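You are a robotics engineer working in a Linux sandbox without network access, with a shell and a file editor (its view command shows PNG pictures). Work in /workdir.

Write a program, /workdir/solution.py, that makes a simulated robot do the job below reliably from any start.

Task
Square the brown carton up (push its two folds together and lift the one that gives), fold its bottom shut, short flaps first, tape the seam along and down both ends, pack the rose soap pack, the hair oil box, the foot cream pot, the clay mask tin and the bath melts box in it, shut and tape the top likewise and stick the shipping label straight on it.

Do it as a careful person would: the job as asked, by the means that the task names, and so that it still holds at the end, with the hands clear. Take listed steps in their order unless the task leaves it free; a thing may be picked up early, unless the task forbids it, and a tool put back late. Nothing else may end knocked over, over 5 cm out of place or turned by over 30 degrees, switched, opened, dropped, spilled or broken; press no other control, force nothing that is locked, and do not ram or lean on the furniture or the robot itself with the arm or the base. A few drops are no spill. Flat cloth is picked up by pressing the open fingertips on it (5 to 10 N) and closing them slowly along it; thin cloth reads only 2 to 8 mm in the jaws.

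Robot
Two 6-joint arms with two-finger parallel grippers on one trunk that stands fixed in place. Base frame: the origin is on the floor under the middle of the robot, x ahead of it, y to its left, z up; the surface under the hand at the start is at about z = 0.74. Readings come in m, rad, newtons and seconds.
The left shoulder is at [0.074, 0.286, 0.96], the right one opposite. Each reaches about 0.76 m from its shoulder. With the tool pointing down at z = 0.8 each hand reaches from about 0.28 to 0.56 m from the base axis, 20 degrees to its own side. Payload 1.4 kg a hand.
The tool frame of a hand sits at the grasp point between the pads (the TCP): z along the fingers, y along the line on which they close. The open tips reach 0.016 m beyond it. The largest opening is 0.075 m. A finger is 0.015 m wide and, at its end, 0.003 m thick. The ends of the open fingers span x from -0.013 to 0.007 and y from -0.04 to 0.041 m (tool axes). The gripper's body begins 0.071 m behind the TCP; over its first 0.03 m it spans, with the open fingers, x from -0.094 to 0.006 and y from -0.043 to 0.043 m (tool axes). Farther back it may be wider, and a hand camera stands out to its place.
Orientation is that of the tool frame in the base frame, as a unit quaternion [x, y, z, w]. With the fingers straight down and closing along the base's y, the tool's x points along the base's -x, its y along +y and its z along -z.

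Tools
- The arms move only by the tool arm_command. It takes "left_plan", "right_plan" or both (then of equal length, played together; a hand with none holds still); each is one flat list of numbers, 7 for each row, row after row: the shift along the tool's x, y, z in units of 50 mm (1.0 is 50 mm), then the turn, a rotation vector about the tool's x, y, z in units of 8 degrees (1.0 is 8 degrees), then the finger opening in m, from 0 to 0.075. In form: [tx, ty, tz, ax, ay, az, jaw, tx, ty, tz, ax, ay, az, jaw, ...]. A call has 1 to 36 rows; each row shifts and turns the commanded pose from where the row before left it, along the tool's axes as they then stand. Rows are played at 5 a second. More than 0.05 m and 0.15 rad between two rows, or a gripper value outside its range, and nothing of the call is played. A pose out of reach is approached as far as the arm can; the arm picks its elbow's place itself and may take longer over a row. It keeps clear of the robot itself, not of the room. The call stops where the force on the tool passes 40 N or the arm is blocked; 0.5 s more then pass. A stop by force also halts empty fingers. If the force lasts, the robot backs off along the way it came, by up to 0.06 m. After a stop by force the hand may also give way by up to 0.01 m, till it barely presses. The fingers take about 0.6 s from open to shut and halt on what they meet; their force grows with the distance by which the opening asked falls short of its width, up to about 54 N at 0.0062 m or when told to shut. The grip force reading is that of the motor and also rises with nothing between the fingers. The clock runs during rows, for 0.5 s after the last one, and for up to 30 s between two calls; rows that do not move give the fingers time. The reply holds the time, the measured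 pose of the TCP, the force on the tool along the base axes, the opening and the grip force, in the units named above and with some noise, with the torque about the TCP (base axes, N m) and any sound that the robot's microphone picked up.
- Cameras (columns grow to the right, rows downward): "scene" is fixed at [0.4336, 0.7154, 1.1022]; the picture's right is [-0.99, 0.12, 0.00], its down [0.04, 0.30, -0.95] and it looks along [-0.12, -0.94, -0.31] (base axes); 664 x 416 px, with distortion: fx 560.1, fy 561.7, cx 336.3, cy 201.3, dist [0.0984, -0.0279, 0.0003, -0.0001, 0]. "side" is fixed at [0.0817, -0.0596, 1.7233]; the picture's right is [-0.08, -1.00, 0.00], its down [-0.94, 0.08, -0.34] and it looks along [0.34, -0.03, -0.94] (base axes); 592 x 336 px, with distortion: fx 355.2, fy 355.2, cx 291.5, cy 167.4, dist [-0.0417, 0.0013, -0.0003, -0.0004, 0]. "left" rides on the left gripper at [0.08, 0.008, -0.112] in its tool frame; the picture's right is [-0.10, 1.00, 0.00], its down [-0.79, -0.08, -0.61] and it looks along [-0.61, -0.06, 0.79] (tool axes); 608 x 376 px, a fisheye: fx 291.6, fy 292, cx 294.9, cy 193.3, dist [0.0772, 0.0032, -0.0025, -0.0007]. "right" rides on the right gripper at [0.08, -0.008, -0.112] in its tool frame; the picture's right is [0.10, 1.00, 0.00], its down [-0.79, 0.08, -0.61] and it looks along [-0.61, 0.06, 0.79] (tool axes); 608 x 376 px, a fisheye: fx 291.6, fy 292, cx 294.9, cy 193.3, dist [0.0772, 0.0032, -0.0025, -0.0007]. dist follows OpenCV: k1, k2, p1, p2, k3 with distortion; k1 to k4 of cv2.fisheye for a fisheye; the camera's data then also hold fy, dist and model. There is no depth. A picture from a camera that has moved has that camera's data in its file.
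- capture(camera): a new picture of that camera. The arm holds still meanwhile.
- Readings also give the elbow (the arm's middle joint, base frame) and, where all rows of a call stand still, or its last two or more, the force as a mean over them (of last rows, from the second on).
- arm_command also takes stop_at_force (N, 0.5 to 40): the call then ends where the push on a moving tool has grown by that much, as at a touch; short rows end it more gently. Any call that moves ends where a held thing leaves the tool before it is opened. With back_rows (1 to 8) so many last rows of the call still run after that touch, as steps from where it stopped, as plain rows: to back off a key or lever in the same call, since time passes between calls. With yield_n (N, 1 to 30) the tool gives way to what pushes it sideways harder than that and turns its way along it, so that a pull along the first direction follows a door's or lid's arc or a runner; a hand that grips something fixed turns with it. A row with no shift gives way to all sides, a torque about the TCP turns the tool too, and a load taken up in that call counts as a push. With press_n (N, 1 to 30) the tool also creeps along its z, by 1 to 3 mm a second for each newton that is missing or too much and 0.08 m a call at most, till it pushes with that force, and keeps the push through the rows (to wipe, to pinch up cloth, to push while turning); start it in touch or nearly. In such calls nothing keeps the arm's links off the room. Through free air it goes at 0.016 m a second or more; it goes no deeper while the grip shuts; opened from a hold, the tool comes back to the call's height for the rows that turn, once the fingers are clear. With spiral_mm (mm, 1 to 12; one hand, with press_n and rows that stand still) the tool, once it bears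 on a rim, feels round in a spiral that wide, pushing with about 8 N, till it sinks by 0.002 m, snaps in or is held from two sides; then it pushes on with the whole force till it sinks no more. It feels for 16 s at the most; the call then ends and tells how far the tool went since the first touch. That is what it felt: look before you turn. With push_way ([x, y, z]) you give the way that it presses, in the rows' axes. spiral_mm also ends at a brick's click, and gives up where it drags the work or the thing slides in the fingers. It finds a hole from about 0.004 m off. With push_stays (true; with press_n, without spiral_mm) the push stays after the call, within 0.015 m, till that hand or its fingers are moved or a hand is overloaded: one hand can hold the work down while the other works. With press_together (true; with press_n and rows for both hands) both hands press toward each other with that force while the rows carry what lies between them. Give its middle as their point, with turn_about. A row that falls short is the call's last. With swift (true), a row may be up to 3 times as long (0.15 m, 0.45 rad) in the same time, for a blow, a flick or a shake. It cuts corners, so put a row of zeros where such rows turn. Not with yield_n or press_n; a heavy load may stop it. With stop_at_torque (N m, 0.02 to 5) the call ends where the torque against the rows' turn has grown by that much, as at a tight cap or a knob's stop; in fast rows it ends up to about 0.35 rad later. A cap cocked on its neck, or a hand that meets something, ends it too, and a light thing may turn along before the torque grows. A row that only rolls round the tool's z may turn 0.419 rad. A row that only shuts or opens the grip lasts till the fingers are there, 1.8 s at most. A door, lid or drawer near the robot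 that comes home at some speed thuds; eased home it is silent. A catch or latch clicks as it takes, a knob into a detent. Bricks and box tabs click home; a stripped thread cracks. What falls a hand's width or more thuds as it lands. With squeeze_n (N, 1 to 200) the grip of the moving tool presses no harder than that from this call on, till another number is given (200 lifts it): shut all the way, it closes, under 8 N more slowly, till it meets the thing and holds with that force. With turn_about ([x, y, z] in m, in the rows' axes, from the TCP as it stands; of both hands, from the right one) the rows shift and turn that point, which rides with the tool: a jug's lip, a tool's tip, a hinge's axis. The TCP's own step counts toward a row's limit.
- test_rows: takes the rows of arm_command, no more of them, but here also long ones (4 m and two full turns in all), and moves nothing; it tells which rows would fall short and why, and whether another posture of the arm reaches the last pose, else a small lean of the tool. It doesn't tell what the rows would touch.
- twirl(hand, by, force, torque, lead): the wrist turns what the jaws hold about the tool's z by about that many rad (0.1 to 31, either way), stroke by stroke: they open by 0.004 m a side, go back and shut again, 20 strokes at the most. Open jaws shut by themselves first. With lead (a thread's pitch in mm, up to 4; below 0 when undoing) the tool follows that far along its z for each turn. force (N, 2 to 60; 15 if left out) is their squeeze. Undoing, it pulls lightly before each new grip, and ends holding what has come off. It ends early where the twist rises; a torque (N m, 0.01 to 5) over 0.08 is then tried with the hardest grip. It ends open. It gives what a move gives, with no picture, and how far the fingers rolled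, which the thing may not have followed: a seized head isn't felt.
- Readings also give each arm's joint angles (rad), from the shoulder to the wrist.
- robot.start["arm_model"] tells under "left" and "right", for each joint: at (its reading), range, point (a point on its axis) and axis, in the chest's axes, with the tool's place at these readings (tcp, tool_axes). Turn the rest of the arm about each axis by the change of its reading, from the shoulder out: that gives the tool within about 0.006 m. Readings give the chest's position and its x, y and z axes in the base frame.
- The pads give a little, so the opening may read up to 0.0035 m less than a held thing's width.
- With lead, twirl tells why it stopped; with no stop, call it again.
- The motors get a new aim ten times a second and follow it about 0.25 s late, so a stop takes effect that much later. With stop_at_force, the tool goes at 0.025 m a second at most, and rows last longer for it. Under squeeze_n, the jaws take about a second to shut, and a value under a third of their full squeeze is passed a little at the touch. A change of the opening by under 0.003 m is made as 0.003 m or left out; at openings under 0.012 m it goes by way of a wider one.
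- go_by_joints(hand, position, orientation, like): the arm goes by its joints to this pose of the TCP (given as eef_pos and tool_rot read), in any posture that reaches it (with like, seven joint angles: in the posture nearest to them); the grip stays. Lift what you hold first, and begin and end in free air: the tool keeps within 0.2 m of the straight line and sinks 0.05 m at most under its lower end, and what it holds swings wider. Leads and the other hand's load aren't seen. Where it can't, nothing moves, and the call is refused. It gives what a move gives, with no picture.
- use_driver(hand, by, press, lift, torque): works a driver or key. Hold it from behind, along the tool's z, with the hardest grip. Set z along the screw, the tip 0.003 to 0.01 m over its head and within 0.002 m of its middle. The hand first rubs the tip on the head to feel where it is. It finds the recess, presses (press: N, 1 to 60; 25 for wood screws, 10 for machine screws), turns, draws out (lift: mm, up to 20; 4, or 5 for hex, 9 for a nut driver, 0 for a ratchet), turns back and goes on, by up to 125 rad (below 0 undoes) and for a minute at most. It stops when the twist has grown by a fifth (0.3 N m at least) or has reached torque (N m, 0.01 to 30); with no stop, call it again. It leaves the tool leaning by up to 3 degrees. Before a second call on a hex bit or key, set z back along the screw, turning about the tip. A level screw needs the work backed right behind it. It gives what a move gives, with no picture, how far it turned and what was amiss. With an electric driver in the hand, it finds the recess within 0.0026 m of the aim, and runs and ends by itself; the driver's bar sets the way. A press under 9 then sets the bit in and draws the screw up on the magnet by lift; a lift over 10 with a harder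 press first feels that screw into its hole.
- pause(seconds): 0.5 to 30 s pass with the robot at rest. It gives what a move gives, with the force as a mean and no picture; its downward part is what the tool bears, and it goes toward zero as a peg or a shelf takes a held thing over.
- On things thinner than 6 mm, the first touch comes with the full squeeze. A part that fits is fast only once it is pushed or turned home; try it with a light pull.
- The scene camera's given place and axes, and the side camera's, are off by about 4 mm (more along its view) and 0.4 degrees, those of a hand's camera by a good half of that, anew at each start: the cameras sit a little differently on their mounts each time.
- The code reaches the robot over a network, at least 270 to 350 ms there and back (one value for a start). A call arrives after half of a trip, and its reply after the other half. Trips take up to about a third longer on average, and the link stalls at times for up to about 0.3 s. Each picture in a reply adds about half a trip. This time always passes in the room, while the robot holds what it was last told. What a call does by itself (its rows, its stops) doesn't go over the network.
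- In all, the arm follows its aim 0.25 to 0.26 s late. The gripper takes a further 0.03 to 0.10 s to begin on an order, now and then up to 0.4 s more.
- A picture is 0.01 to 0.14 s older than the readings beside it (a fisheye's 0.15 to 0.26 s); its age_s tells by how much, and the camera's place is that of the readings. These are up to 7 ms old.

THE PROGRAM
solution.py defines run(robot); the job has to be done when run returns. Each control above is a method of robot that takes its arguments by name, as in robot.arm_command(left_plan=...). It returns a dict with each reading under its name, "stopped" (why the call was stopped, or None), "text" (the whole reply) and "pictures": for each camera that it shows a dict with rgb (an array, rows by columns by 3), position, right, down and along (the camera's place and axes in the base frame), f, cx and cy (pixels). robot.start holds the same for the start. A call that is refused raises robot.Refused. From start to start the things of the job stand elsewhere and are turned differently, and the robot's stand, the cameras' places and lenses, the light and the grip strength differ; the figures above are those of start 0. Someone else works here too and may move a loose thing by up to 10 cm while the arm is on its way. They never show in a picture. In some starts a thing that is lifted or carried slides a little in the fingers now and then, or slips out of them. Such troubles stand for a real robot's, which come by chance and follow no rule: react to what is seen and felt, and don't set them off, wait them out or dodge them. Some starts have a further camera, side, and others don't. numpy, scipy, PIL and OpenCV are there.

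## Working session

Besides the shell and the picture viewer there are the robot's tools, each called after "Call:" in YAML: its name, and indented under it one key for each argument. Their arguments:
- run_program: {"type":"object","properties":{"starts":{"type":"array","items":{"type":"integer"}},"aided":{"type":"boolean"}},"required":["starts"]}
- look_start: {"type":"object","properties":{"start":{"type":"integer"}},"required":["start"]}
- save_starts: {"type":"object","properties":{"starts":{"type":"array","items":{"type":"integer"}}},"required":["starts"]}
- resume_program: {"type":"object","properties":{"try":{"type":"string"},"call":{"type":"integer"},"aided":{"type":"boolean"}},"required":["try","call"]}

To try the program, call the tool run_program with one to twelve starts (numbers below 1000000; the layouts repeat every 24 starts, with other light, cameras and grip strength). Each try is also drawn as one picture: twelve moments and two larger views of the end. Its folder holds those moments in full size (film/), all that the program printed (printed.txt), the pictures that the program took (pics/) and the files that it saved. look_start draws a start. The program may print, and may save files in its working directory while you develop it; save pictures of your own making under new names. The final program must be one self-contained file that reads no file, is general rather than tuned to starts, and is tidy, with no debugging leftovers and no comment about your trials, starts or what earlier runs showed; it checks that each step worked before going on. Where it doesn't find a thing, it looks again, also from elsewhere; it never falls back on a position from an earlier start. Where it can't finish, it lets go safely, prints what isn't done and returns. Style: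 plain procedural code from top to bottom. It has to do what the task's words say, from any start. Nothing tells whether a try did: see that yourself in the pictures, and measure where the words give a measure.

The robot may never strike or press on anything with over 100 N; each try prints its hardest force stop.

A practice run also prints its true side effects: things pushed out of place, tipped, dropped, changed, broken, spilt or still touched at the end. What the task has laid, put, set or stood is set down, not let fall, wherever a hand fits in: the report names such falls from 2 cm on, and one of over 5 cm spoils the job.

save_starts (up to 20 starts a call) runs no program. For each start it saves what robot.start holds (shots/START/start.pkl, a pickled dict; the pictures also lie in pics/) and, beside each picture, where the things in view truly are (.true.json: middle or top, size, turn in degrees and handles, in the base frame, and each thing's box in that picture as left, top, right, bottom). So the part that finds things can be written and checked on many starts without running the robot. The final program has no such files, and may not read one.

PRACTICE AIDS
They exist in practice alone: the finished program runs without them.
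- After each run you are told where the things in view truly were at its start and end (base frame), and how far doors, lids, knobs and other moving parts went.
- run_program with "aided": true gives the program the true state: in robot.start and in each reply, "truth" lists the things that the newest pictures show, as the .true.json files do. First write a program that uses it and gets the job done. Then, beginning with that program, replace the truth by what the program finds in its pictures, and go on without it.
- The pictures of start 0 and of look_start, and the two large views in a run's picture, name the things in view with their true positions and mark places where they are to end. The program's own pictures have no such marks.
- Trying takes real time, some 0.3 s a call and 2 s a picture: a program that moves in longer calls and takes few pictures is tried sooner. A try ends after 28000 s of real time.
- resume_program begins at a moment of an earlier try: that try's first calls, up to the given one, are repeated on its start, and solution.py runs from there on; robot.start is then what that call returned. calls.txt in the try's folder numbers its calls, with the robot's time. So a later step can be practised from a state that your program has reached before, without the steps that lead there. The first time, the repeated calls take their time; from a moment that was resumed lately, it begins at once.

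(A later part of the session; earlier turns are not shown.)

```bash
cd /workdir && cat src/p8_track.py src/p9a_square.py src/p9b_stand.py
```

```text
# ---------------------------------------------------------- keeping track of things
# The carton's frame lies on the table under it: s (axis u) runs along it to the
# right, and t (axis v) across it, away from the robot.

def axes():
    R = turn(Z, S["places"]["carton"][2])
    return R[:, 0], R[:, 1]


def at(s, t, z):
    return apply(flat(*S["places"]["carton"][:3], TABLE), [s, t, z])


def lying(x, y, yaw, shear):
    return moved(lying_frame(x, y, yaw, shear), carton_blocks(shear, lower=S["lower"]))


def hinge_height():
    """How high the upper rim of the standing carton is over the table."""
    return 2 * HALF_HEIGHT + (BOARD / 2 if S["lower"][0] else FLAP)


def standing(x, y, yaw, shear, *upper):
    T = flat(x, y, yaw, TABLE + hinge_height() - HALF_HEIGHT)
    return moved(T, carton_blocks(shear, upper, S["lower"]))


def expect(shape, *values):
    """Note the form that the carton has, or should have by now."""
    S["shape"], S["places"]["carton"] = shape, np.array(values, float)
    S["things"]["carton"] = shape(*values)


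def all_but(*names):
    return [b for name, some in S["things"].items() if name not in names for b in some]


def look_at(hand, target, away=0.2):
    """Bring a hand's camera to where it has a good view of a point."""
    out = unit((target - arm_base(hand)) * [1, 1, 0])

    def viewing(more, swing, lean):
        way = turn(Z, swing * SIDE[hand]) @ out
        z = sin(lean) * way - cos(lean) * Z
        return [frame(target - (away + more) * z, pointing(z, -way))]

    how, _ = choose(hand, viewing, grid([0, 0.06, 0.12], [0, -25, 25], [35, 20, 50, 5]), enough=0.02)
    travel(hand, viewing(*how)[0], exact=False)


def free_hands():
    """The hands that hold nothing and are clear of the carton."""
    return [hand for hand in HANDS if S["held"][hand] is None
            and block_gap(arm_balls(hand, joints(hand)), S["things"].get("carton", [])) > 0.012]


def other_views(target, away, hands=HANDS):
    """Pictures of a place from elsewhere, by hands that are free. They go back afterwards."""
    pics = []
    for hand in hands:
        before = S["aim"][hand]
        if hand in free_hands():
            with contextlib.suppress(Failed):
                look_at(hand, target, away)
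                pics.append(snap(hand))
            travel(hand, before, exact=False)
    return pics


def snaps(*hands):
    return [snap(name) for name in (*fixed_cameras(), *hands)]


def support(pics, blocks, cover):
    """The share of a shape's edges that the pictures show."""
    weights = [each[-1] for each in sightings(pics, blocks, cover, 2)]
    return sum(w.sum() for w in weights) / (sum(len(w) for w in weights) + 10)


def fit_carton(pics, guess):
    spread = [0.015, 0.015, 5, 6, 8, 8, 8, 8][:len(guess)]
    return fit(pics, S["shape"], guess, spread, all_but("carton"), (18, 12, 8, 5, 3, 2.5))[:2]


def search_carton(pics, values, swing):
    """Guesses at where the carton has got to, by its colour."""
    x, y, yaw, *form = values
    inside = filling(S["shape"](0, 0, 0, *form), 3)
    low, high = inside.min(0), inside.max(0)
    around = ring(*(low + high)[:2] / 2, TABLE, *(high - low)[:2] * 0.65 + 0.02, 16)
    near = np.arange(-0.12, 0.13, 0.03)
    found = search(pics, [(inside, CARD, 0.85), (around, WOOD, 0.15)],
                   grid(x + near, y + near, yaw + np.arange(-swing, swing + 1, 10)), (0.03, 0.03, 10), 2)
    return [np.r_[place + [0, 0, more], form] for place, _ in found for more in (0, -12, 12)]


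def see_carton(*hands, scan=()):
    """Find the carton anew, scanning some values (index, choices). Tells whether it has moved."""
    before = S["places"]["carton"]
    pics = snaps(*hands)
    for attempt, needed in enumerate((0.45, 0.4, 0.33)):
        if attempt:
            pics += other_views(at(0, 0, 0.08), 0.18 + 0.07 * attempt)
        values = before.copy()
        for k, choices in scan:
            tries = [np.where(np.arange(len(values)) == k, choice, values) for choice in choices]
            values = max(tries, key=lambda v: support(pics, S["shape"](*v), all_but("carton")))
        values, share = fit_carton(pics, values)
        #D log("   seen", values, "%.2f" % share, compare(values))
        if share < 0.45:
            others = [fit_carton(pics, guess) for guess in search_carton(pics, values, 30 + 30 * attempt)]
            values, share = max([(values, share)] + others, key=lambda each: each[1])
            #D log("   searched", values, "%.2f" % share, compare(values))
        if share > needed:
            expect(S["shape"], *values)
            return np.linalg.norm((values - before)[:3] * [1, 1, 0.003]) > 0.015
    raise Failed("the carton is not seen")


def see_thing(name, *hands):
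    """Find a thing on the table anew. Tells whether it has moved."""
    x, y, yaw = before = S["places"][name]
    pics = snaps(*hands)
    for attempt in range(4):
        if attempt:
            aside = 0.06 * (attempt - 1) * turn(Z, 150 * attempt)[0]
            pics += other_views(np.array([x, y, TABLE]) + aside, 0.24)
        for span, count, needed in ((0.021, 1, 0.5), (0.14 + 0.05 * attempt, 3, 0.3)):
            place, quality = locate(name, pics, (x - span, x + span), (y - span, y + span), count)
            #D log("   seen", name, place, "%.2f" % quality, compare_thing(name, place))
            if quality > needed:
                if name in GOODS:
                    place[2] = yaw + wrap(place[2] - yaw, 180) * (not GOODS[name][1])
                remember(name, place)
                return np.linalg.norm((place - before)[:2]) > 0.015
    raise Failed("the %s is not seen" % name)


def approach(hovers, opening, name="carton"):
    """Bring hands to the poses that hovers() gives, anew if the thing turns out to have moved."""
    for _ in range(4):
        poses = hovers()
        for hand in sorted(poses, key=lambda hand: -ease(hand, poses[hand], opening, [name])):
            travel(hand, poses[hand], opening, exact=False)
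        if not (see_carton(*poses) if name == "carton" else see_thing(name, *poses)):
            return
    raise Failed("the %s does not stay in its place" % name)


# ------------------------------------------------------- squaring the carton up

def leaning(lean, out):
    """Tool axes that point down, lean toward the carton's left end and reach outward."""
    v = axes()[1]
    return turn(v, lean) @ pointing(sin(out) * v - cos(out) * Z, -v)


def fold_stop(out, t, lean, s=-0.113, z=0.0, push=None):
    """The shut left fingers on the table at the left fold."""
    return touch("left", at(s, t, z), leaning(-lean, out), (0.007, 0.003), push)


def fold_lifter(roll, out, t, s, z, push=None):
    """The shut right fingers with a corner of their end at the right fold."""
    return touch("right", at(s, t, z), leaning(20, out) @ turn(Z, roll), (0.007, 0.003), push)


def choose_stop():
    def stop_poses(*how):
        return [fold_stop(*how, -0.115, 0.01), fold_stop(*how, -0.128, 0.04), fold_stop(*how, -0.135, 0.1)]

    return choose("left", stop_poses, grid([15, 0, 30, -15, 45], [-0.02, 0.02, -0.045, 0.04], [34, 30, 24]),
                  0, ("carton", "table", "arm"), 0.012)[0]


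def crack_open(level):
    """Push the folds together and lift the right one. Tells whether the carton gave."""
    how = {}

    def lifter_poses(*way):
        return [fold_lifter(*way, s, z) for s, z in ((0.26, 0.01), (0.26, 0.08), (0.18, 0.13))]

    def hovers():
        how["left"] = choose_stop()
        how["right"] = choose("right", lifter_poses, grid([0, 35], [20, 35, 5], [-0.01, -0.035, 0.02]),
                              0, ("carton", "table", "arm"), 0.008)[0]
        return {"left": fold_stop(*how["left"], z=0.09),
                "right": fold_lifter(*how["right"], 0.262, 0.09)}

    approach(hovers, 0.0)
    L, R, u = how["left"], how["right"], axes()[0]
    move(fold_stop(*L, z=0.006), fold_lifter(*R, 0.263, 0.009))
    settle(*HANDS, within=0.001)
    feel("left", -0.012 * Z)
    move(fold_stop(*L, push=-3 * Z), fold_lifter(*R, 0.26, level), step=0.005)
    settle("right", within=0.0007)
    move(right=fold_lifter(*R, 0.254, level), step=0.005)
    settle("right", within=0.0007)

    def pushed(height, newtons):
        reach = np.sqrt(0.36 ** 2 - height ** 2)
        along = (reach * u + height * Z) / 0.36
        return (fold_stop(*L, push=0.7 * max(newtons - 4, 0) * u - (3 + 0.2 * newtons) * Z),
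                fold_lifter(*R, reach - 0.109, height + level, -newtons * along))

    def gap():
        return np.linalg.norm(apply(pose("left"), 0.016 * Z) - apply(pose("right"), 0.016 * Z))

    move(*zip(pushed(0, 0), pushed(0.002, 4), pushed(0.02, 6)), step=0.005)
    move(*pushed(0.08, 7), step=0.015)
    before = gap()
    for newtons in range(13, 32, 3):
        move(*pushed(0.08, newtons), step=0.005)
        gave = gap() < before - 0.001 * newtons
        #D log("   %d N gap %.1f" % (newtons, 1000 * (before - gap())))
        if gave:
            break
    if gave:
        arc = [fold_lifter(*R, 0.103 + 0.15 * cos(shear), 0.003 + 0.15 * sin(shear), -push * u)
               for shear, push in ((45, 5), (62, 3), (50, 0), (25, 0))]
        move([fold_stop(*L, push=-3 * Z)] * len(arc), arc, step=0.015)
    else:
        move(*zip(pushed(0.08, 5), pushed(0.005, 3)), step=0.015)
    move([fold_stop(*L, -0.118, 0.005), fold_stop(*L, -0.12, 0.09)],
         [fold_lifter(*R, 0.262, 0.06), fold_lifter(*R, 0.262, 0.13)])
    return gave


def on_corner(roll, out, t, shear, shift=0.0, push=None):
    """The shut right fingers with their side on the upper right corner of the lying carton."""
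    roll = np.interp(shear, [30, 60], [roll, 0])
    R = leaning(np.interp(shear, [20, 60, 100, 134], [15, -10, -36, -40]), out) @ turn(Z, roll)
    corner = at(0.108 + 0.1535 * cos(shear) + shift, t, 0.004 + 0.1535 * sin(shear))
    T = frame(corner - R @ [0.007 * sin(roll), 0.01, -0.012], R)
    return T if push is None else loaded("right", T, push, corner)


def lean_over():
    """Lean the opened carton well past square, so that it springs back to square."""
    how = {}

    def corner_poses(*way):
        first = S["places"]["carton"][3]
        return [on_corner(*way, first, 0.012), *[on_corner(*way, shear) for shear in (45, 60, 90, 135)]]

    def hovers():
        how["left"] = choose_stop()
        how["right"] = choose("right", corner_poses, grid([0, 35], [15, 30, 0], [-0.005, -0.03, 0.02]),
                              0, ("carton", "arm"), 0.008)[0]
        return {"right": shifted(on_corner(*how["right"], S["places"]["carton"][3], 0.012), 0.06 * Z)}

    def crowded(shift):
        points = filling(lying(*at(shift, 0, 0)[:2], yaw, 135)[9:], 6)
        return block_gap(np.c_[points, np.full(len(points), 0.012)], all_but("carton")) < 0

    approach(hovers, 0.0)
    L, R, u = how["left"], how["right"], axes()[0]
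    yaw, first = S["places"]["carton"][2:]
    shift = next((shift for shift in (0, 0.02) if not crowded(shift)), 0.04)
    #D log("   shift", shift)
    travel("left", fold_stop(*L, -0.122, 0.06), 0.0, exact=False)
    go("left", fold_stop(*L, -0.118, 0.006))
    feel("left", -0.012 * Z)
    move(right=[on_corner(*R, first, 0.012), on_corner(*R, first, 0.003)])
    arc = [on_corner(*R, shear, -0.007, -push * u - down * Z) for shear, push, down in
           ((first, 1, 0), (30, 2, 0), (45, 3, 0), (60, 3, 1), (75, 3, 2), (85, 3, 3))
           if shear >= min(first, 80)]
    move([fold_stop(*L, -0.116, push=-3 * Z)] * len(arc), arc, step=0.015)
    #D show("85"); tru()
    if shift:
        move([fold_stop(*L, -0.114, 0.002, 2 * u), fold_stop(*L, shift - 0.116, 0.002, 3 * u)],
             [on_corner(*R, 85, more - 0.007, -3 * u - 3 * Z) for more in (0, shift)], step=0.01)
    move(right=[on_corner(*R, 95, shift - 0.007, -3 * u - down * Z) for down in (4, 11)], step=0.008)
    #D show("95"); tru()
    move(left=[fold_stop(*L, shift - 0.126, 0.006), fold_stop(*L, shift - 0.135, 0.05),
               fold_stop(*L, -0.16, 0.12)], step=0.015)
    #D show("left off"); tru()
    expect(lying, *at(shift, 0, 0)[:2], yaw, 100)
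    park("left")
    move(right=[on_corner(*R, shear, -0.007, -push * u - down * Z) for shear, push, down in
                ((107, 2, 9), (120, 1, 7), (133, 0, 5))], step=0.012)
    #D show("deep"); tru()
    wait(15)
    move(right=[on_corner(*R, 120), on_corner(*R, 100), shifted(on_corner(*R, 90, 0.01), 0.02 * Z),
                shifted(on_corner(*R, 85, 0.01), 0.1 * Z)], step=0.015)
    expect(lying, *S["places"]["carton"][:3], 88)
    look_at("left", at(-0.03, -0.05, 0.08), 0.22)
    see_carton(*HANDS, scan=[(3, range(2, 112, 5))])


def square_up():
    for level in (0.0092, 0.0104, 0.0082, 0.0096, 0.011, 0.0088):
        if S["shape"] is flat_carton and crack_open(level):
            expect(lying, *at(-0.005, 0, 0)[:2], S["places"]["carton"][2], 20)
            see_carton(*HANDS, scan=[(3, range(2, 40, 3))])
            if S["places"]["carton"][3] < 10:
                expect(flat_carton, *S["places"]["carton"][:3])
    if S["shape"] is flat_carton:
        raise Failed("the carton does not open")
    #D mark("crack")
    for enough in (78, 72, 68):
        lean_over()
        if S["places"]["carton"][3] > enough:
            return
    raise Failed("the carton does not stay square")


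# ------------------------------------------------------- standing the carton up

def flap_grip(hinge, yaw, rise, slant=35, s=-0.04, reach=0.053, back=0.0):
    """The left hand, from the left, on a long flap that rises by some degrees from pointing at the robot."""
    u, v, _ = turn(Z, yaw).T
    along = sin(rise) * Z - cos(rise) * v
    z = cos(slant) * u - sin(slant) * along
    return frame(hinge + s * u + reach * along - back * z, pointing(z, -along))


def work_place(best_x, elbow_room=0.0):
    """A free place for the standing carton, near to where both hands reach it best."""
    places = grid(np.arange(0.33, 0.5, 0.01), np.arange(-0.24 if elbow_room else -0.22, -0.08, 0.01), [-66, -62, -58, -54, -50])
    floor = grid(np.linspace(-0.11, 0.11, 9), np.linspace(-0.08, 0.08, 7), [TABLE + 0.02], [0])
    balls = put(flat(*places.T), floor)
    crowding = np.maximum(0.025 - block_gap(balls, all_but("carton")), 0)
    overhang = np.maximum(S["edge"] - balls[..., 0].min(1) - 0.02, 0)
    cramped = np.maximum(-0.04 - apply(inverse(flat(*places.T)), arm_base("left"))[:, 1], 0)
    cost = (((places - [best_x, -0.17, -58]) / [0.04, 0.08, 8]) ** 2).sum(1)
    cost += (crowding / 0.008) ** 2 + (overhang / 0.008) ** 2 + (cramped / 0.02) ** 2
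    goods = [b for name in GOODS for b in S["things"].get(name, [])]
    cost += (np.maximum(elbow_room - block_gap(balls, goods), 0) / 0.025) ** 2
    return places[np.argmin(cost)]


def stand_up(x, y, yaw):
    """Take the lying carton by its upper flap, let it hang from that and set it down."""
    how = {}

    def grip_at(slant, drop=0.0, back=0.0):
        shear = S["places"]["carton"][3]
        hinge = at(0.15 * cos(shear), -HALF_HEIGHT, 0.005 + 0.15 * sin(shear) - drop)
        return flap_grip(hinge, S["places"]["carton"][2], 25, slant, back=back)

    def hovers():
        how["slant"] = choose("left", lambda slant: [grip_at(slant, 0.022, 0.1), grip_at(slant)],
                              [(35,), (42,), (28,)], 0.05, ("carton", "arm"))[0][0]
        return {"left": grip_at(how["slant"], 0.022, 0.1)}

    park("right")
    approach(hovers, 0.05)
    slant = how["slant"]
    go("left", grip_at(slant, 0.022))
    S["jaw"]["left"] = 0.012
    move(left=grip_at(slant), step=0.006)
    grip("left", 0.0)
    #D show("pinch"); tru()
    first, shear = S["places"]["carton"][2:]
    start = at(0.15 * cos(shear), -HALF_HEIGHT, 0.005 + 0.15 * sin(shear))
    end = apply(flat(x, y, yaw, TABLE), [0.075 * cos(shear), HALF_WIDTH + BOARD / 2, hinge_height()])

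    def lift(part):
        high = (1 - part) * at(0.15 * cos(shear), 0, hinge_height() + 0.074) + part * (end + 0.074 * Z)
        return [flap_grip(start + (high - start) * k + 0.02 * sin(180 * k) * Z,
                          first + (yaw - first) * part * k, 25 + 85 * k, slant)
                for k in np.linspace(0.125, 1, 8)]

    part = next((part for part in (0, 0.35, 0.7)
                 if joints_for("left", np.array(lift(part)))[1].min() > 0.08), 1)
    move(left=lift(part), step=0.02)
    #D log("part", part); show("hanging"); tru()
    move(left=flap_grip(end + 0.06 * Z, yaw, 110, slant), step=0.02)
    move(left=[flap_grip(end + 0.03 * Z, yaw, 103, slant), flap_grip(end + 0.01 * Z, yaw, 95, slant),
               flap_grip(end, yaw, 90, slant)], step=0.012)
    #D show("down"); tru()
    expect(standing, x, y, yaw, shear, 0, 0, 0, 0)
    see_carton("left")


def let_flap_go():
    grip("left", 0.03)
    slide("left", -0.08 * S["aim"]["left"][:3, 2])
```

```bash
cd /workdir && cat src/p9c_shut.py src/p9d_tape.py src/p9e_turn.py
```

```text
# ------------------------------------------------------------ shutting the flaps

NEAR, RIGHT, FAR, LEFT = range(4)


def hinge(k):
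    """The middle of an upper flap's hinge, and the way in which it shuts."""
    u, v = axes()
    inward = (v, -u, -v, u)[k]
    out = (HALF_WIDTH, HALF_LENGTH)[k % 2] + BOARD / 2
    return at(0, 0, hinge_height() - 0.004 * (k % 2)) - out * inward, inward


def on_flap(hand, k, angle, reach, R, spot=(0, 0), push=0, aside=0 * X):
    """The fingers' end on the outer face of an upper flap that is folded by an angle."""
    middle, inward = hinge(k)
    normal = cos(angle) * inward - sin(angle) * Z
    point = middle + aside + reach * (sin(angle) * inward + cos(angle) * Z) - 0.003 * normal
    return reaching(hand, point, R, spot, push * normal)


def from_left(lean):
    u = axes()[0]
    return pointing(sin(lean) * u - cos(lean) * Z, -u)


def from_near(lean):
    v = axes()[1]
    return pointing(sin(lean) * v - cos(lean) * Z, -v)


def right_flap_grip(rise=0.0, shift=0.0):
    return reaching("right", hinge(RIGHT)[0] + (0.042 + rise) * Z + shift * axes()[0], from_near(24))


def left_folder(angle, reach, push=0):
    lean, x = np.interp(angle, [30, 90], [45, 31]), np.interp(angle, [22, 67], [-0.008, 0.007])
    return on_flap("left", LEFT, angle, reach, from_left(lean), (x, 0), push)


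def right_folder(angle, reach, push=0):
    return on_flap("right", RIGHT, angle, reach, from_near(10), (0, 0), push, 0.005 * axes()[1])


def wall_stop(gap, rise=0.0, push=0):
    """The left fingertips against the left wall."""
    point = at(-HALF_LENGTH - BOARD - gap, 0, hinge_height() - 0.016 + rise)
    return reaching("left", point, from_left(48), (-0.008, 0), push * axes()[0])


def long_flap_grip(k, angle, back=0.0):
    rise = 90 + (angle if k == NEAR else -angle)
    slant = 30 if S["lower"][0] else 15
    return flap_grip(hinge(k)[0], S["places"]["carton"][2], rise, slant, -0.095, 0.047, back)


def across_short_flaps(rise=0.0, t=-0.008, s=-0.055, out=20):
    """The right fingers lying over both short flaps."""
    u = axes()[0]
    R = turn(u, out) @ pointing(-sin(35) * u - cos(35) * Z, -u)
    t -= 0.5 * rise * np.tan(np.radians(out))
    return touch("right", at(s, t, hinge_height() - 0.002 + rise), R, (-0.008, 0))


def presser(k, rise, push=0):
    """The shut right fingers over a long flap."""
    point = at(0.02, 0.032 if k == FAR else -0.032, hinge_height() + 0.003 + rise)
    return reaching("right", point, from_near(12), push=-push * Z)


def astride_seam(rise, down=0, along=0, s=-0.08):
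    """The open left fingertips on both long flaps."""
    point = at(s, 0, hinge_height() + 0.002 + rise)
    return reaching("left", point, from_left(55), (0.007, 0), along * axes()[0] - down * Z)


def flap_angles():
    return S["places"]["carton"][4:]


def see_flaps(hands, **ranges):
    """Look at the carton after some flaps were folded to within ranges of angles."""
    values = S["places"]["carton"].copy()
    scan = [(4 + WALLS.index(name), range(low, high + 1, 8)) for name, (low, high) in ranges.items()]
    for k, choices in scan:
        values[k] = np.median(choices)
    expect(standing, *values)
    see_carton(*hands, scan=scan)


def fold_short_flaps():
    u = axes()[0]
    S["jaw"]["left"] = 0.0
    travel("left", left_folder(-25, 0.11), 0.0, exact=False)
    move(left=left_folder(-18, 0.062))
    move(left=[left_folder(angle, 0.06) for angle in range(0, 91, 15)], step=0.015)
    move(left=[left_folder(90, 0.05), left_folder(105, 0.05, 3)], step=0.015)
    move(left=[left_folder(45, 0.07), left_folder(0, 0.085), wall_stop(0.03, 0.07)])
    grip("right", 0.03)
    move(right=right_flap_grip(0.07))
    see_flaps(HANDS, left=(35, 75))
    S["jaw"].update(left=0.05, right=0.0)
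    move([wall_stop(0.02, 0.03), wall_stop(0.008)], [right_folder(-25, 0.11), right_folder(-22, 0.065)])
    settle(*HANDS)
    arc = ((-5, 0), (0, 1), (15, 4), (30, 5), (45, 5), (60, 5), (75, 5), (90, 4))
    move([wall_stop(0, 0, push * cos(angle)) for angle, push in arc],
         [right_folder(angle, 0.06, push) for angle, push in arc], step=0.015)
    #D show("right 90"); tru()
    S["jaw"]["left"] = 0.0
    move(left=[wall_stop(0.02), wall_stop(0.02, 0.06), left_folder(40, 0.075)])
    crease_short_flaps()


def fold_spread_flaps():
    """Both hands fold the short flaps in, each pushing against the other."""
    def hovers():
        return {"left": left_folder(flap_angles()[LEFT] - 12, 0.125),
                "right": right_folder(flap_angles()[RIGHT] - 12, 0.125)}

    approach(hovers, 0.0)
    arcs = [np.linspace(flap_angles()[k] - 22, 75, 9) for k in (LEFT, RIGHT)]
    move(left_folder(arcs[0][0], 0.085), right_folder(arcs[1][0], 0.085))
    move([left_folder(angle, 0.06, 3) for angle in arcs[0][1:]],
         [right_folder(angle, 0.06, 3) for angle in arcs[1][1:]], step=0.015)
    crease_short_flaps()


def crease_short_flaps():
    """Bend both short flaps well past level, so that they stay low."""
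    move([left_folder(angle, 0.05, 4) for angle in (90, 105, 122)],
         [right_folder(angle, 0.05, 4) for angle in (90, 105, 125)], step=0.015)
    #D show("deep"); tru()
    wait(10)
    move([left_folder(90, 0.05), left_folder(45, 0.07), left_folder(5, 0.12)],
         [right_folder(90, 0.05), right_folder(45, 0.08), right_folder(25, 0.13)])
    see_flaps(HANDS, left=(-3, 85), right=(-3, 85))
    if min(flap_angles()[[LEFT, RIGHT]]) < 40:
        raise Failed("the short flaps are not folded")


def press_down(k):
    """The right hand takes a half shut long flap over from the left one and shuts it."""
    go("right", presser(k, 0.045))
    move(right=presser(k, 0.024, 4), step=0.01)
    grip("left", 0.01)
    move(left=long_flap_grip(k, 62, 0.06))
    move(right=presser(k, 0, 10), step=0.01)


def fold_far_flap():
    """The left hand folds the far flap, while the right one keeps the short flaps down."""
    travel("left", long_flap_grip(FAR, flap_angles()[FAR], 0.07), 0.04, exact=False)
    go("left", long_flap_grip(FAR, flap_angles()[FAR]))
    grip("left", 0.0)
    move(left=long_flap_grip(FAR, -8))
    travel("right", across_short_flaps(0.09, s=-0.025), 0.0, exact=False)
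    go("right", across_short_flaps(0.05))
    move(right=across_short_flaps(), step=0.015)
    settle("right")
    #D show("chord"); tru()
    move(left=long_flap_grip(FAR, 45))
    move(right=[across_short_flaps(0.03, -0.012), across_short_flaps(0.095, -0.012, -0.035, 35)])
    move(left=long_flap_grip(FAR, 62))
    move(right=presser(FAR, 0.08))
    press_down(FAR)


def fold_long_flaps():
    if flap_angles()[FAR] < 30:
        fold_far_flap()
    else:
        travel("right", presser(FAR, 0.08), 0.0)
        move(right=presser(FAR, 0, 10), step=0.01)
    see_flaps(("left",), far=(90, 90), left=(90, 90), right=(90, 90))
    travel("left", long_flap_grip(NEAR, flap_angles()[NEAR], 0.07), 0.04, exact=False)
    go("left", long_flap_grip(NEAR, flap_angles()[NEAR]))
    grip("left", 0.0)
    move(left=[long_flap_grip(NEAR, angle) for angle in np.linspace(flap_angles()[NEAR], 62, 5)])
    move(right=[presser(FAR, 0.075), presser(NEAR, 0.075)])
    press_down(NEAR)
    wait(5)
    move(right=presser(NEAR, 0.1))
    see_flaps(HANDS, near=(3, 67), far=(3, 67))
    if min(flap_angles()[[NEAR, FAR]]) < 30:
        raise Failed("the long flaps are not folded")


def hold_seam():
    travel("left", astride_seam(0.065, s=-0.1), 0.05, exact=False)
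    go("left", astride_seam(0.055))
    move(left=astride_seam(0, 18), step=0.012)
    #D show("astride"); tru()
    see_flaps(HANDS, near=(90, 90), far=(90, 90))


def grip_right_flap():
    approach(lambda: {"right": right_flap_grip(0.07)}, 0.05)
    go("right", right_flap_grip())
    grip("right", 0.0)


def square_by_flaps():
    """With the far flap in the left hand, bring the right wall to a right angle."""
    x, y, yaw, shear, *upper = S["places"]["carton"]
    skew = HALF_WIDTH * cos(shear)
    expect(standing, *at(skew, 0, 0)[:2], yaw, 90, *upper)
    move(right=right_flap_grip(0, 0.7 * skew), step=0.008)
    go("right", right_flap_grip())
    #D show("squared"); tru()
    let_flap_go()


def fold_first_short_flaps():
    if S["shape"] is lying:
        stand_up(*work_place(0.37))
        grip_right_flap()
        square_by_flaps()
        fold_short_flaps()
    else:
        fold_spread_flaps()


# ----------------------------------------------------------------------- taping
# The gun's frame lies in its roller: x points away from the handle and y to the roll's side.

GUN_GRIP = frame([-0.193, 0.0315, -0.008], pointing([sin(20), 0, -cos(20)], X))
ROLLER = 0.012


def gun_balls():
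    return np.vstack([rod((-0.175, 0.0315, 0), (-0.28, 0.0315, 0), 0.018),
                      rod((0, 0, -0.018), (0, 0, 0.018), 0.012),
                      *[np.vstack([rod((-0.02, 0.015, z), (-0.06, 0.03, z), 0.02),
                                   np.c_[ring(-0.103, 0.06, z, 0.035, 0.035), np.full(10, 0.02)]])
                        for z in (-0.01, 0.01)]])


def roller_at(s, z, slope, push=(0, 0)):
    """The right hand with the roller in the seam's plane and the handle rising to the left."""
    u, v = axes()
    R = np.c_[cos(slope) * u - sin(slope) * Z, cos(slope) * Z + sin(slope) * u, -v]
    point = at(s, 0, hinge_height() + 0.002 + z)
    return loaded("right", frame(point, R) @ S["gun grip"], push[0] * u + push[1] * Z, point)


def roller_place():
    """Where the roller is: s, t and its height over the lid."""
    lid = flat(*S["places"]["carton"][:3], TABLE + hinge_height() + 0.002)
    return (inverse(lid) @ pose("right") @ inverse(S["gun grip"]))[:3, 3]


def handle_grip(place, over, rise=0.0):
    """The right hand on the lying gun's handle, for work with its camera over the roll."""
    T = flat(*place, GUN_HEIGHT + rise) @ GUN_GRIP
    if over:
        return T
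    return reaching("right", apply(T, 0.016 * Z), T[:3, :3] @ turn(Z, 180))


def swung(place, angle, nearer, left):
    """The gun's place when it is turned about its roll and shifted."""
    T = turned(flat(*place), apply(flat(*place), [-0.103, 0.06, 0]), Z, angle)
    return np.r_[T[:2, 3] + [-nearer, left], place[2] + angle]


def grip_gun(over):
    for _ in range(3):
        before = S["places"]["gun"]
        approach(lambda: {"right": handle_grip(S["places"]["gun"], over, 0.09)}, 0.06, "gun")
        if np.linalg.norm((S["places"]["gun"] - before)[:2]) > 0.025:
            S["gun's own place"] = S["gun's own place"] + S["places"]["gun"] - before
        go("right", handle_grip(S["places"]["gun"], over))
        grip("right", 0.0)
        if 0.017 < width("right") < 0.026:
            return
        let_gun_go()
    raise Failed("the tape gun cannot be gripped")


def let_gun_go():
    S["load"] = None
    carry("right")
    grip("right", 0.06)
    slide("right", -0.055 * S["aim"]["right"][:3, 2])


def shift_gun(goal):
    """Slide the gun over the table to another place."""
    grip_gun(False)
    go("right", flat(*goal, 0.001) @ inverse(flat(*S["places"]["gun"])) @ S["aim"]["right"], step=0.012)
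    remember("gun", goal)
    let_gun_go()


def gun_shift():
    """The least turn and shift after which the wrist can take the gun the right way round."""
    def taking(*how):
        place = swung(S["places"]["gun"], *how)
        return [handle_grip(place, True, rise) for rise in (0, 0.12)] + [handle_grip(place, False)]

    def has_room(how):
        T = flat(*swung(S["places"]["gun"], *how), GUN_HEIGHT)
        return (apply(T, [-0.11, 0.05, 0])[0] > S["edge"] + 0.06
                and block_gap(put(T, gun_balls()), all_but("gun")) > 0.04)

    options = grid(range(0, 71, 5), [0, 0.03, 0.06, 0.09], [0, 0.025, 0.05, 0.075, 0.1])
    options = [how for how in options if not any(how) or has_room(how)]
    return choose("right", taking, sorted(options, key=lambda how: how @ [1, 300, 400]),
                  0.06, ("gun", "table", "arm"), 0.012)[0]


def ready_gun():
    look_at("right", apply(flat(*S["places"]["gun"], TABLE), [-0.13, 0.04, 0]))
    see_thing("gun", "right")
    S.setdefault("gun's own place", S["places"]["gun"])
    how = gun_shift()
    if any(how):
        shift_gun(swung(S["places"]["gun"], *np.add(how, [3, 0, 0.004])))


def carry_gun(hold):
    S["gun grip"], S["load"] = hold, ("gun", "right", hold)
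    carry("right", put(inverse(hold), gun_balls()), 3.9, apply(inverse(hold), [-0.12, 0.05, 0]))


def see_gun_in_hand():
    """Find how the gun sits in the fingers. Tells whether it is still there."""
    def shape(*slip):
        middle = frame(GUN_GRIP[:3, 3])
        T = pose("right") @ inverse(GUN_GRIP) @ middle @ nudge(np.array(slip)) @ inverse(middle)
        return moved(T @ frame(-GUN_HEIGHT * Z), gun_blocks(0, 0, 0))

    S["held"]["right"] = None
    pics = snaps(*HANDS)
    slip, share = max((fit(pics, shape, [0, 0, 0, 0, droop, 0], [0.008, 0.001, 0.005, 1.5, 6, 1.5],
                           all_but(), (12, 8, 5, 3, 2.5))[:2] for droop in (0, 8, -8)),
                      key=lambda each: each[1])
    carry_gun(inverse(shape(*slip)[2][0]) @ pose("right"))
    #D log("   in hand", slip, "%.2f" % share)
    return share > 0.25 and width("right") > 0.015


def take_gun():
    grip_gun(True)
    del S["things"]["gun"]
    carry_gun(GUN_GRIP)
    slide("right", 0.1 * Z)
    travel("right", roller_at(0.17, 0.02, 90))
    if not see_gun_in_hand():
        raise Failed("the tape gun does not sit right in the hand")


def put_gun_down(place):
    T = flat(*place, GUN_HEIGHT) @ S["gun grip"]
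    travel("right", shifted(T, 0.09 * Z))
    go("right", shifted(T, 0.012 * Z))
    move(right=T, step=0.004)
    carry("right", S["held"]["right"])
    move(right=shifted(T, -0.001 * Z), step=0.004)
    #D show("laid")
    remember("gun", place)
    let_gun_go()


def roll(way, drift):
    """Lead the roller through (s, z, slope, push to the right, push up), making up for its drift."""
    for s, z, slope, *push in way:
        for _ in range(3):
            T = flat(0, 0, S["places"]["carton"][2])
            done = move(right=shifted(roller_at(s, z, slope, push), apply(T, drift)), step=0.008)
            miss = ([s, 0, z] - roller_place()) * [push[0] == 0, 1, push[1] == 0]
            drift[:] = np.clip(drift + 0.6 * done * miss.clip(-0.01, 0.01), -0.015, 0.015)
            #D (abs(miss).max() > 0.008 or not done) and log("   [%d] roll" % D["n"], int(s * 1000), int(z * 1000), "at", *np.round(1000 * roller_place()).astype(int), "drift", *np.round(1000 * drift).astype(int), "F", *np.round(force("right") @ T[:3, :3]).astype(int), "rips", rips())
            if any(push) or np.abs(miss).max() < 0.005:
                break


def rips():
    """How often the tape has been heard to come off the roll."""
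    return "".join(S["heard"]).count("rip")


def lid_holder(s, along, across, twist, rise=0.0, push=None):
    """The shut left fingers on the far long flap, leaning away from the seam."""
    u, v = axes()
    z = along * u - across * v - Z
    return touch("left", at(s, 0.056, hinge_height() + 0.002 + rise),
                 turn(z, twist) @ pointing(z, -Z), (0.007, 0), push)


def choose_holder():
    """The gun's slope at the left end, and the way to hold the lid that leaves it most room."""
    options = grid([-0.05, -0.085], [0.8, 1.3], [0.6, 1.0, 1.4], [0, -40, -80])
    q, room = joints_for("left", np.array([lid_holder(*how) for how in options]))
    left, found = arm_balls("left", q, 0.0), []
    for slope in (33, 24, 15):
        poses = np.array([roller_at(s, z, slope) for s, z in ((-0.09, 0.012), (-0.125, 0.012), (-0.125, -0.06))])
        right, spare = joints_for("right", poses)
        arm, laden = (arm_balls("right", right, with_load=load).reshape(-1, 4) for load in (False, True))
        score = np.min([0.2 * room, ball_gap(left, laden), ball_gap(left, arm) - 0.02], 0)
        score = np.minimum(score, min(0.2 * spare.min(), block_gap(arm, ROBOT_FRAME) + 0.015, 0.025))
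        found.append((score.max(), slope, options[score.argmax()]))
    #D log("holder", [(round(float(a), 3), b) for a, b, c in found])
    return max(found, key=lambda each: each[0] + 0.0003 * each[1])[1:]


def lay_tape():
    end = HALF_LENGTH + BOARD
    side = end + ROLLER
    drift = np.zeros(3)
    go("right", [roller_at(side + 0.03, -0.02, 97), roller_at(side + 0.015, -0.075, 97)])
    roll([(side + 0.005, -0.075, 97, 0, 0)], drift)
    for z, push in ((-0.075, 4), (-0.07, 7), (-0.05, 7), (-0.03, 7), (-0.015, 7), (-0.004, 6)):
        move(left=astride_seam(0, 22, 0.6 * push))
        roll([(side, z, 97, -push, 0)], drift)
    move(left=astride_seam(0, 20, 1))
    roll([(side - 0.002, -0.002, 97, -1, 0), (side - 0.004, 0.008, 95, -1, 0), (end, 0.012, 91, 0, 0),
          (end - 0.012, ROLLER, 87, 0, -3), (0.07, ROLLER, 82, 0, -7), (0.02, ROLLER, 78, 0, -7)], drift)
    #D show("half"); gun_truth()
    slope, how = choose_holder()
    move(left=[astride_seam(0.01), astride_seam(0.04, s=-0.095)])
    park("left")
    roll([(s, ROLLER, np.interp(s, [-0.09, 0.02], [slope, 78]), 0, -7)
          for s in np.linspace(0.005, -0.09, 8)], drift)
    see_carton()
    travel("left", lid_holder(*how, 0.03), 0.0)
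    move(left=lid_holder(*how, 0, -22 * Z), step=0.01)
    #D show("held")
    roll([(-0.102, ROLLER, slope, 0, -4), (-side - 0.005, 0.014, slope, 0, 0),
          (-side - 0.005, -0.002, slope, 0, 0)], drift)
    for z, push in ((-0.004, 4), (-0.008, 7), (-0.022, 8), (-0.036, 8), (-0.05, 8)):
        move(left=lid_holder(*how, 0, -22 * Z - 0.6 * push * axes()[0]))
        roll([(-side, z, slope, push, 0)], drift)
    #D show("down"); gun_truth()
    move(left=lid_holder(*how, 0, -22 * Z))
    move(right=roller_at(-side - 0.008, -0.052, slope), step=0.008)
    move(left=lid_holder(*how, 0.04))
    park("left")
    cut_tape(slope)


def cut_tape(slope):
    """Tip the gun forward till its blade cuts the tape."""
    side = HALF_LENGTH + BOARD + ROLLER
    before = "".join(S["heard"]).count("snap")
    for steep, z in ((45, -0.055), (55, -0.062), (65, -0.066), (75, -0.066), (85, -0.066)):
        go("right", roller_at(-side - 0.008, z, steep), step=0.008)
        #D show("steep %d" % steep); snap("scene"); log("     true stz", *np.round(1000 * roller_place()).astype(int), "rips", rips())
        if "".join(S["heard"]).count("snap") > before:
            break
    move(right=[roller_at(-side - 0.025, -0.05, steep), roller_at(-side - 0.03, 0.03, steep)], step=0.01)
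    see_carton()


def tape_seam():
    hold_seam()
    ready_gun()
    #D mark("ready")
    take_gun()
    before = rips()
    lay_tape()
    put_gun_down(S["places"]["gun"])
    #D log("   rips", rips() - before); inspect_ends()
    look_at("left", at(0, 0, hinge_height()))
    see_flaps(("left",), near=(35, 91), far=(35, 91))
    if rips() < before + 8 or min(flap_angles()[[NEAR, FAR]]) < 78:
        raise Failed("the tape does not hold the seam")


def put_gun_back():
    see_thing("gun", "right")
    for _ in range(2):
        if np.linalg.norm((S["places"]["gun"] - S["gun's own place"]) * [1, 1, 0.002]) > 0.02:
            shift_gun(S["gun's own place"])
            see_thing("gun", "right")


# ------------------------------------------------------- turning the carton over

def on_end_wall(hand, angle, gap=0.0, rise=0.0, push=0):
    """Fingertips on an end wall of the carton that has tipped away by an angle."""
    u = axes()[0]
    depth = (HALF_HEIGHT + FLAP) * cos(angle) + (HALF_WIDTH + BOARD + 0.02) * sin(angle)
    point = at(-SIDE[hand] * (HALF_LENGTH + BOARD + gap), angle / 90 * 0.04 - 0.02, depth + rise)
    if hand == "left":
        return touch(hand, point, turn(u, 38 - angle) @ from_left(55), (-0.008, 0), push * u)
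    return reaching(hand, point, leaning(36, 25), push=-push * u)


def tip_over():
    """Hold the carton between its end walls and lay it on its far wall."""
    def both(*steps, **options):
        return move(*[[on_end_wall(hand, *step) for step in steps] for hand in HANDS], **options)

    if S["shape"] is lying:
        return
    approach(lambda: {hand: on_end_wall(hand, 0, 0.035, 0.04) for hand in HANDS}, 0.0)
    S["jaw"]["left"] = 0.05
    both((0, 0.025), (0, 0.008))
    settle(*HANDS)
    both((0, 0, 0, 3), (0, 0, 0, 11), step=0.005)
    both(*[(angle, 0, 0.022, 11) for angle in range(0, 46, 15)], step=0.012)
    both(*[(angle, 0, 0.022, 11) for angle in range(60, 91, 15)], step=0.012)
    both((90, 0, -0.003, 11), (90, 0, -0.003, 2), step=0.005)
    #D show("down"); tru()
    both((90, 0.03), (90, 0.045, 0.07))
    S["lower"] = (90, 90, 90, 90)
    expect(lying, *at(0, 0.02, 0)[:2], S["places"]["carton"][2], 90)
    see_carton(*HANDS)
```

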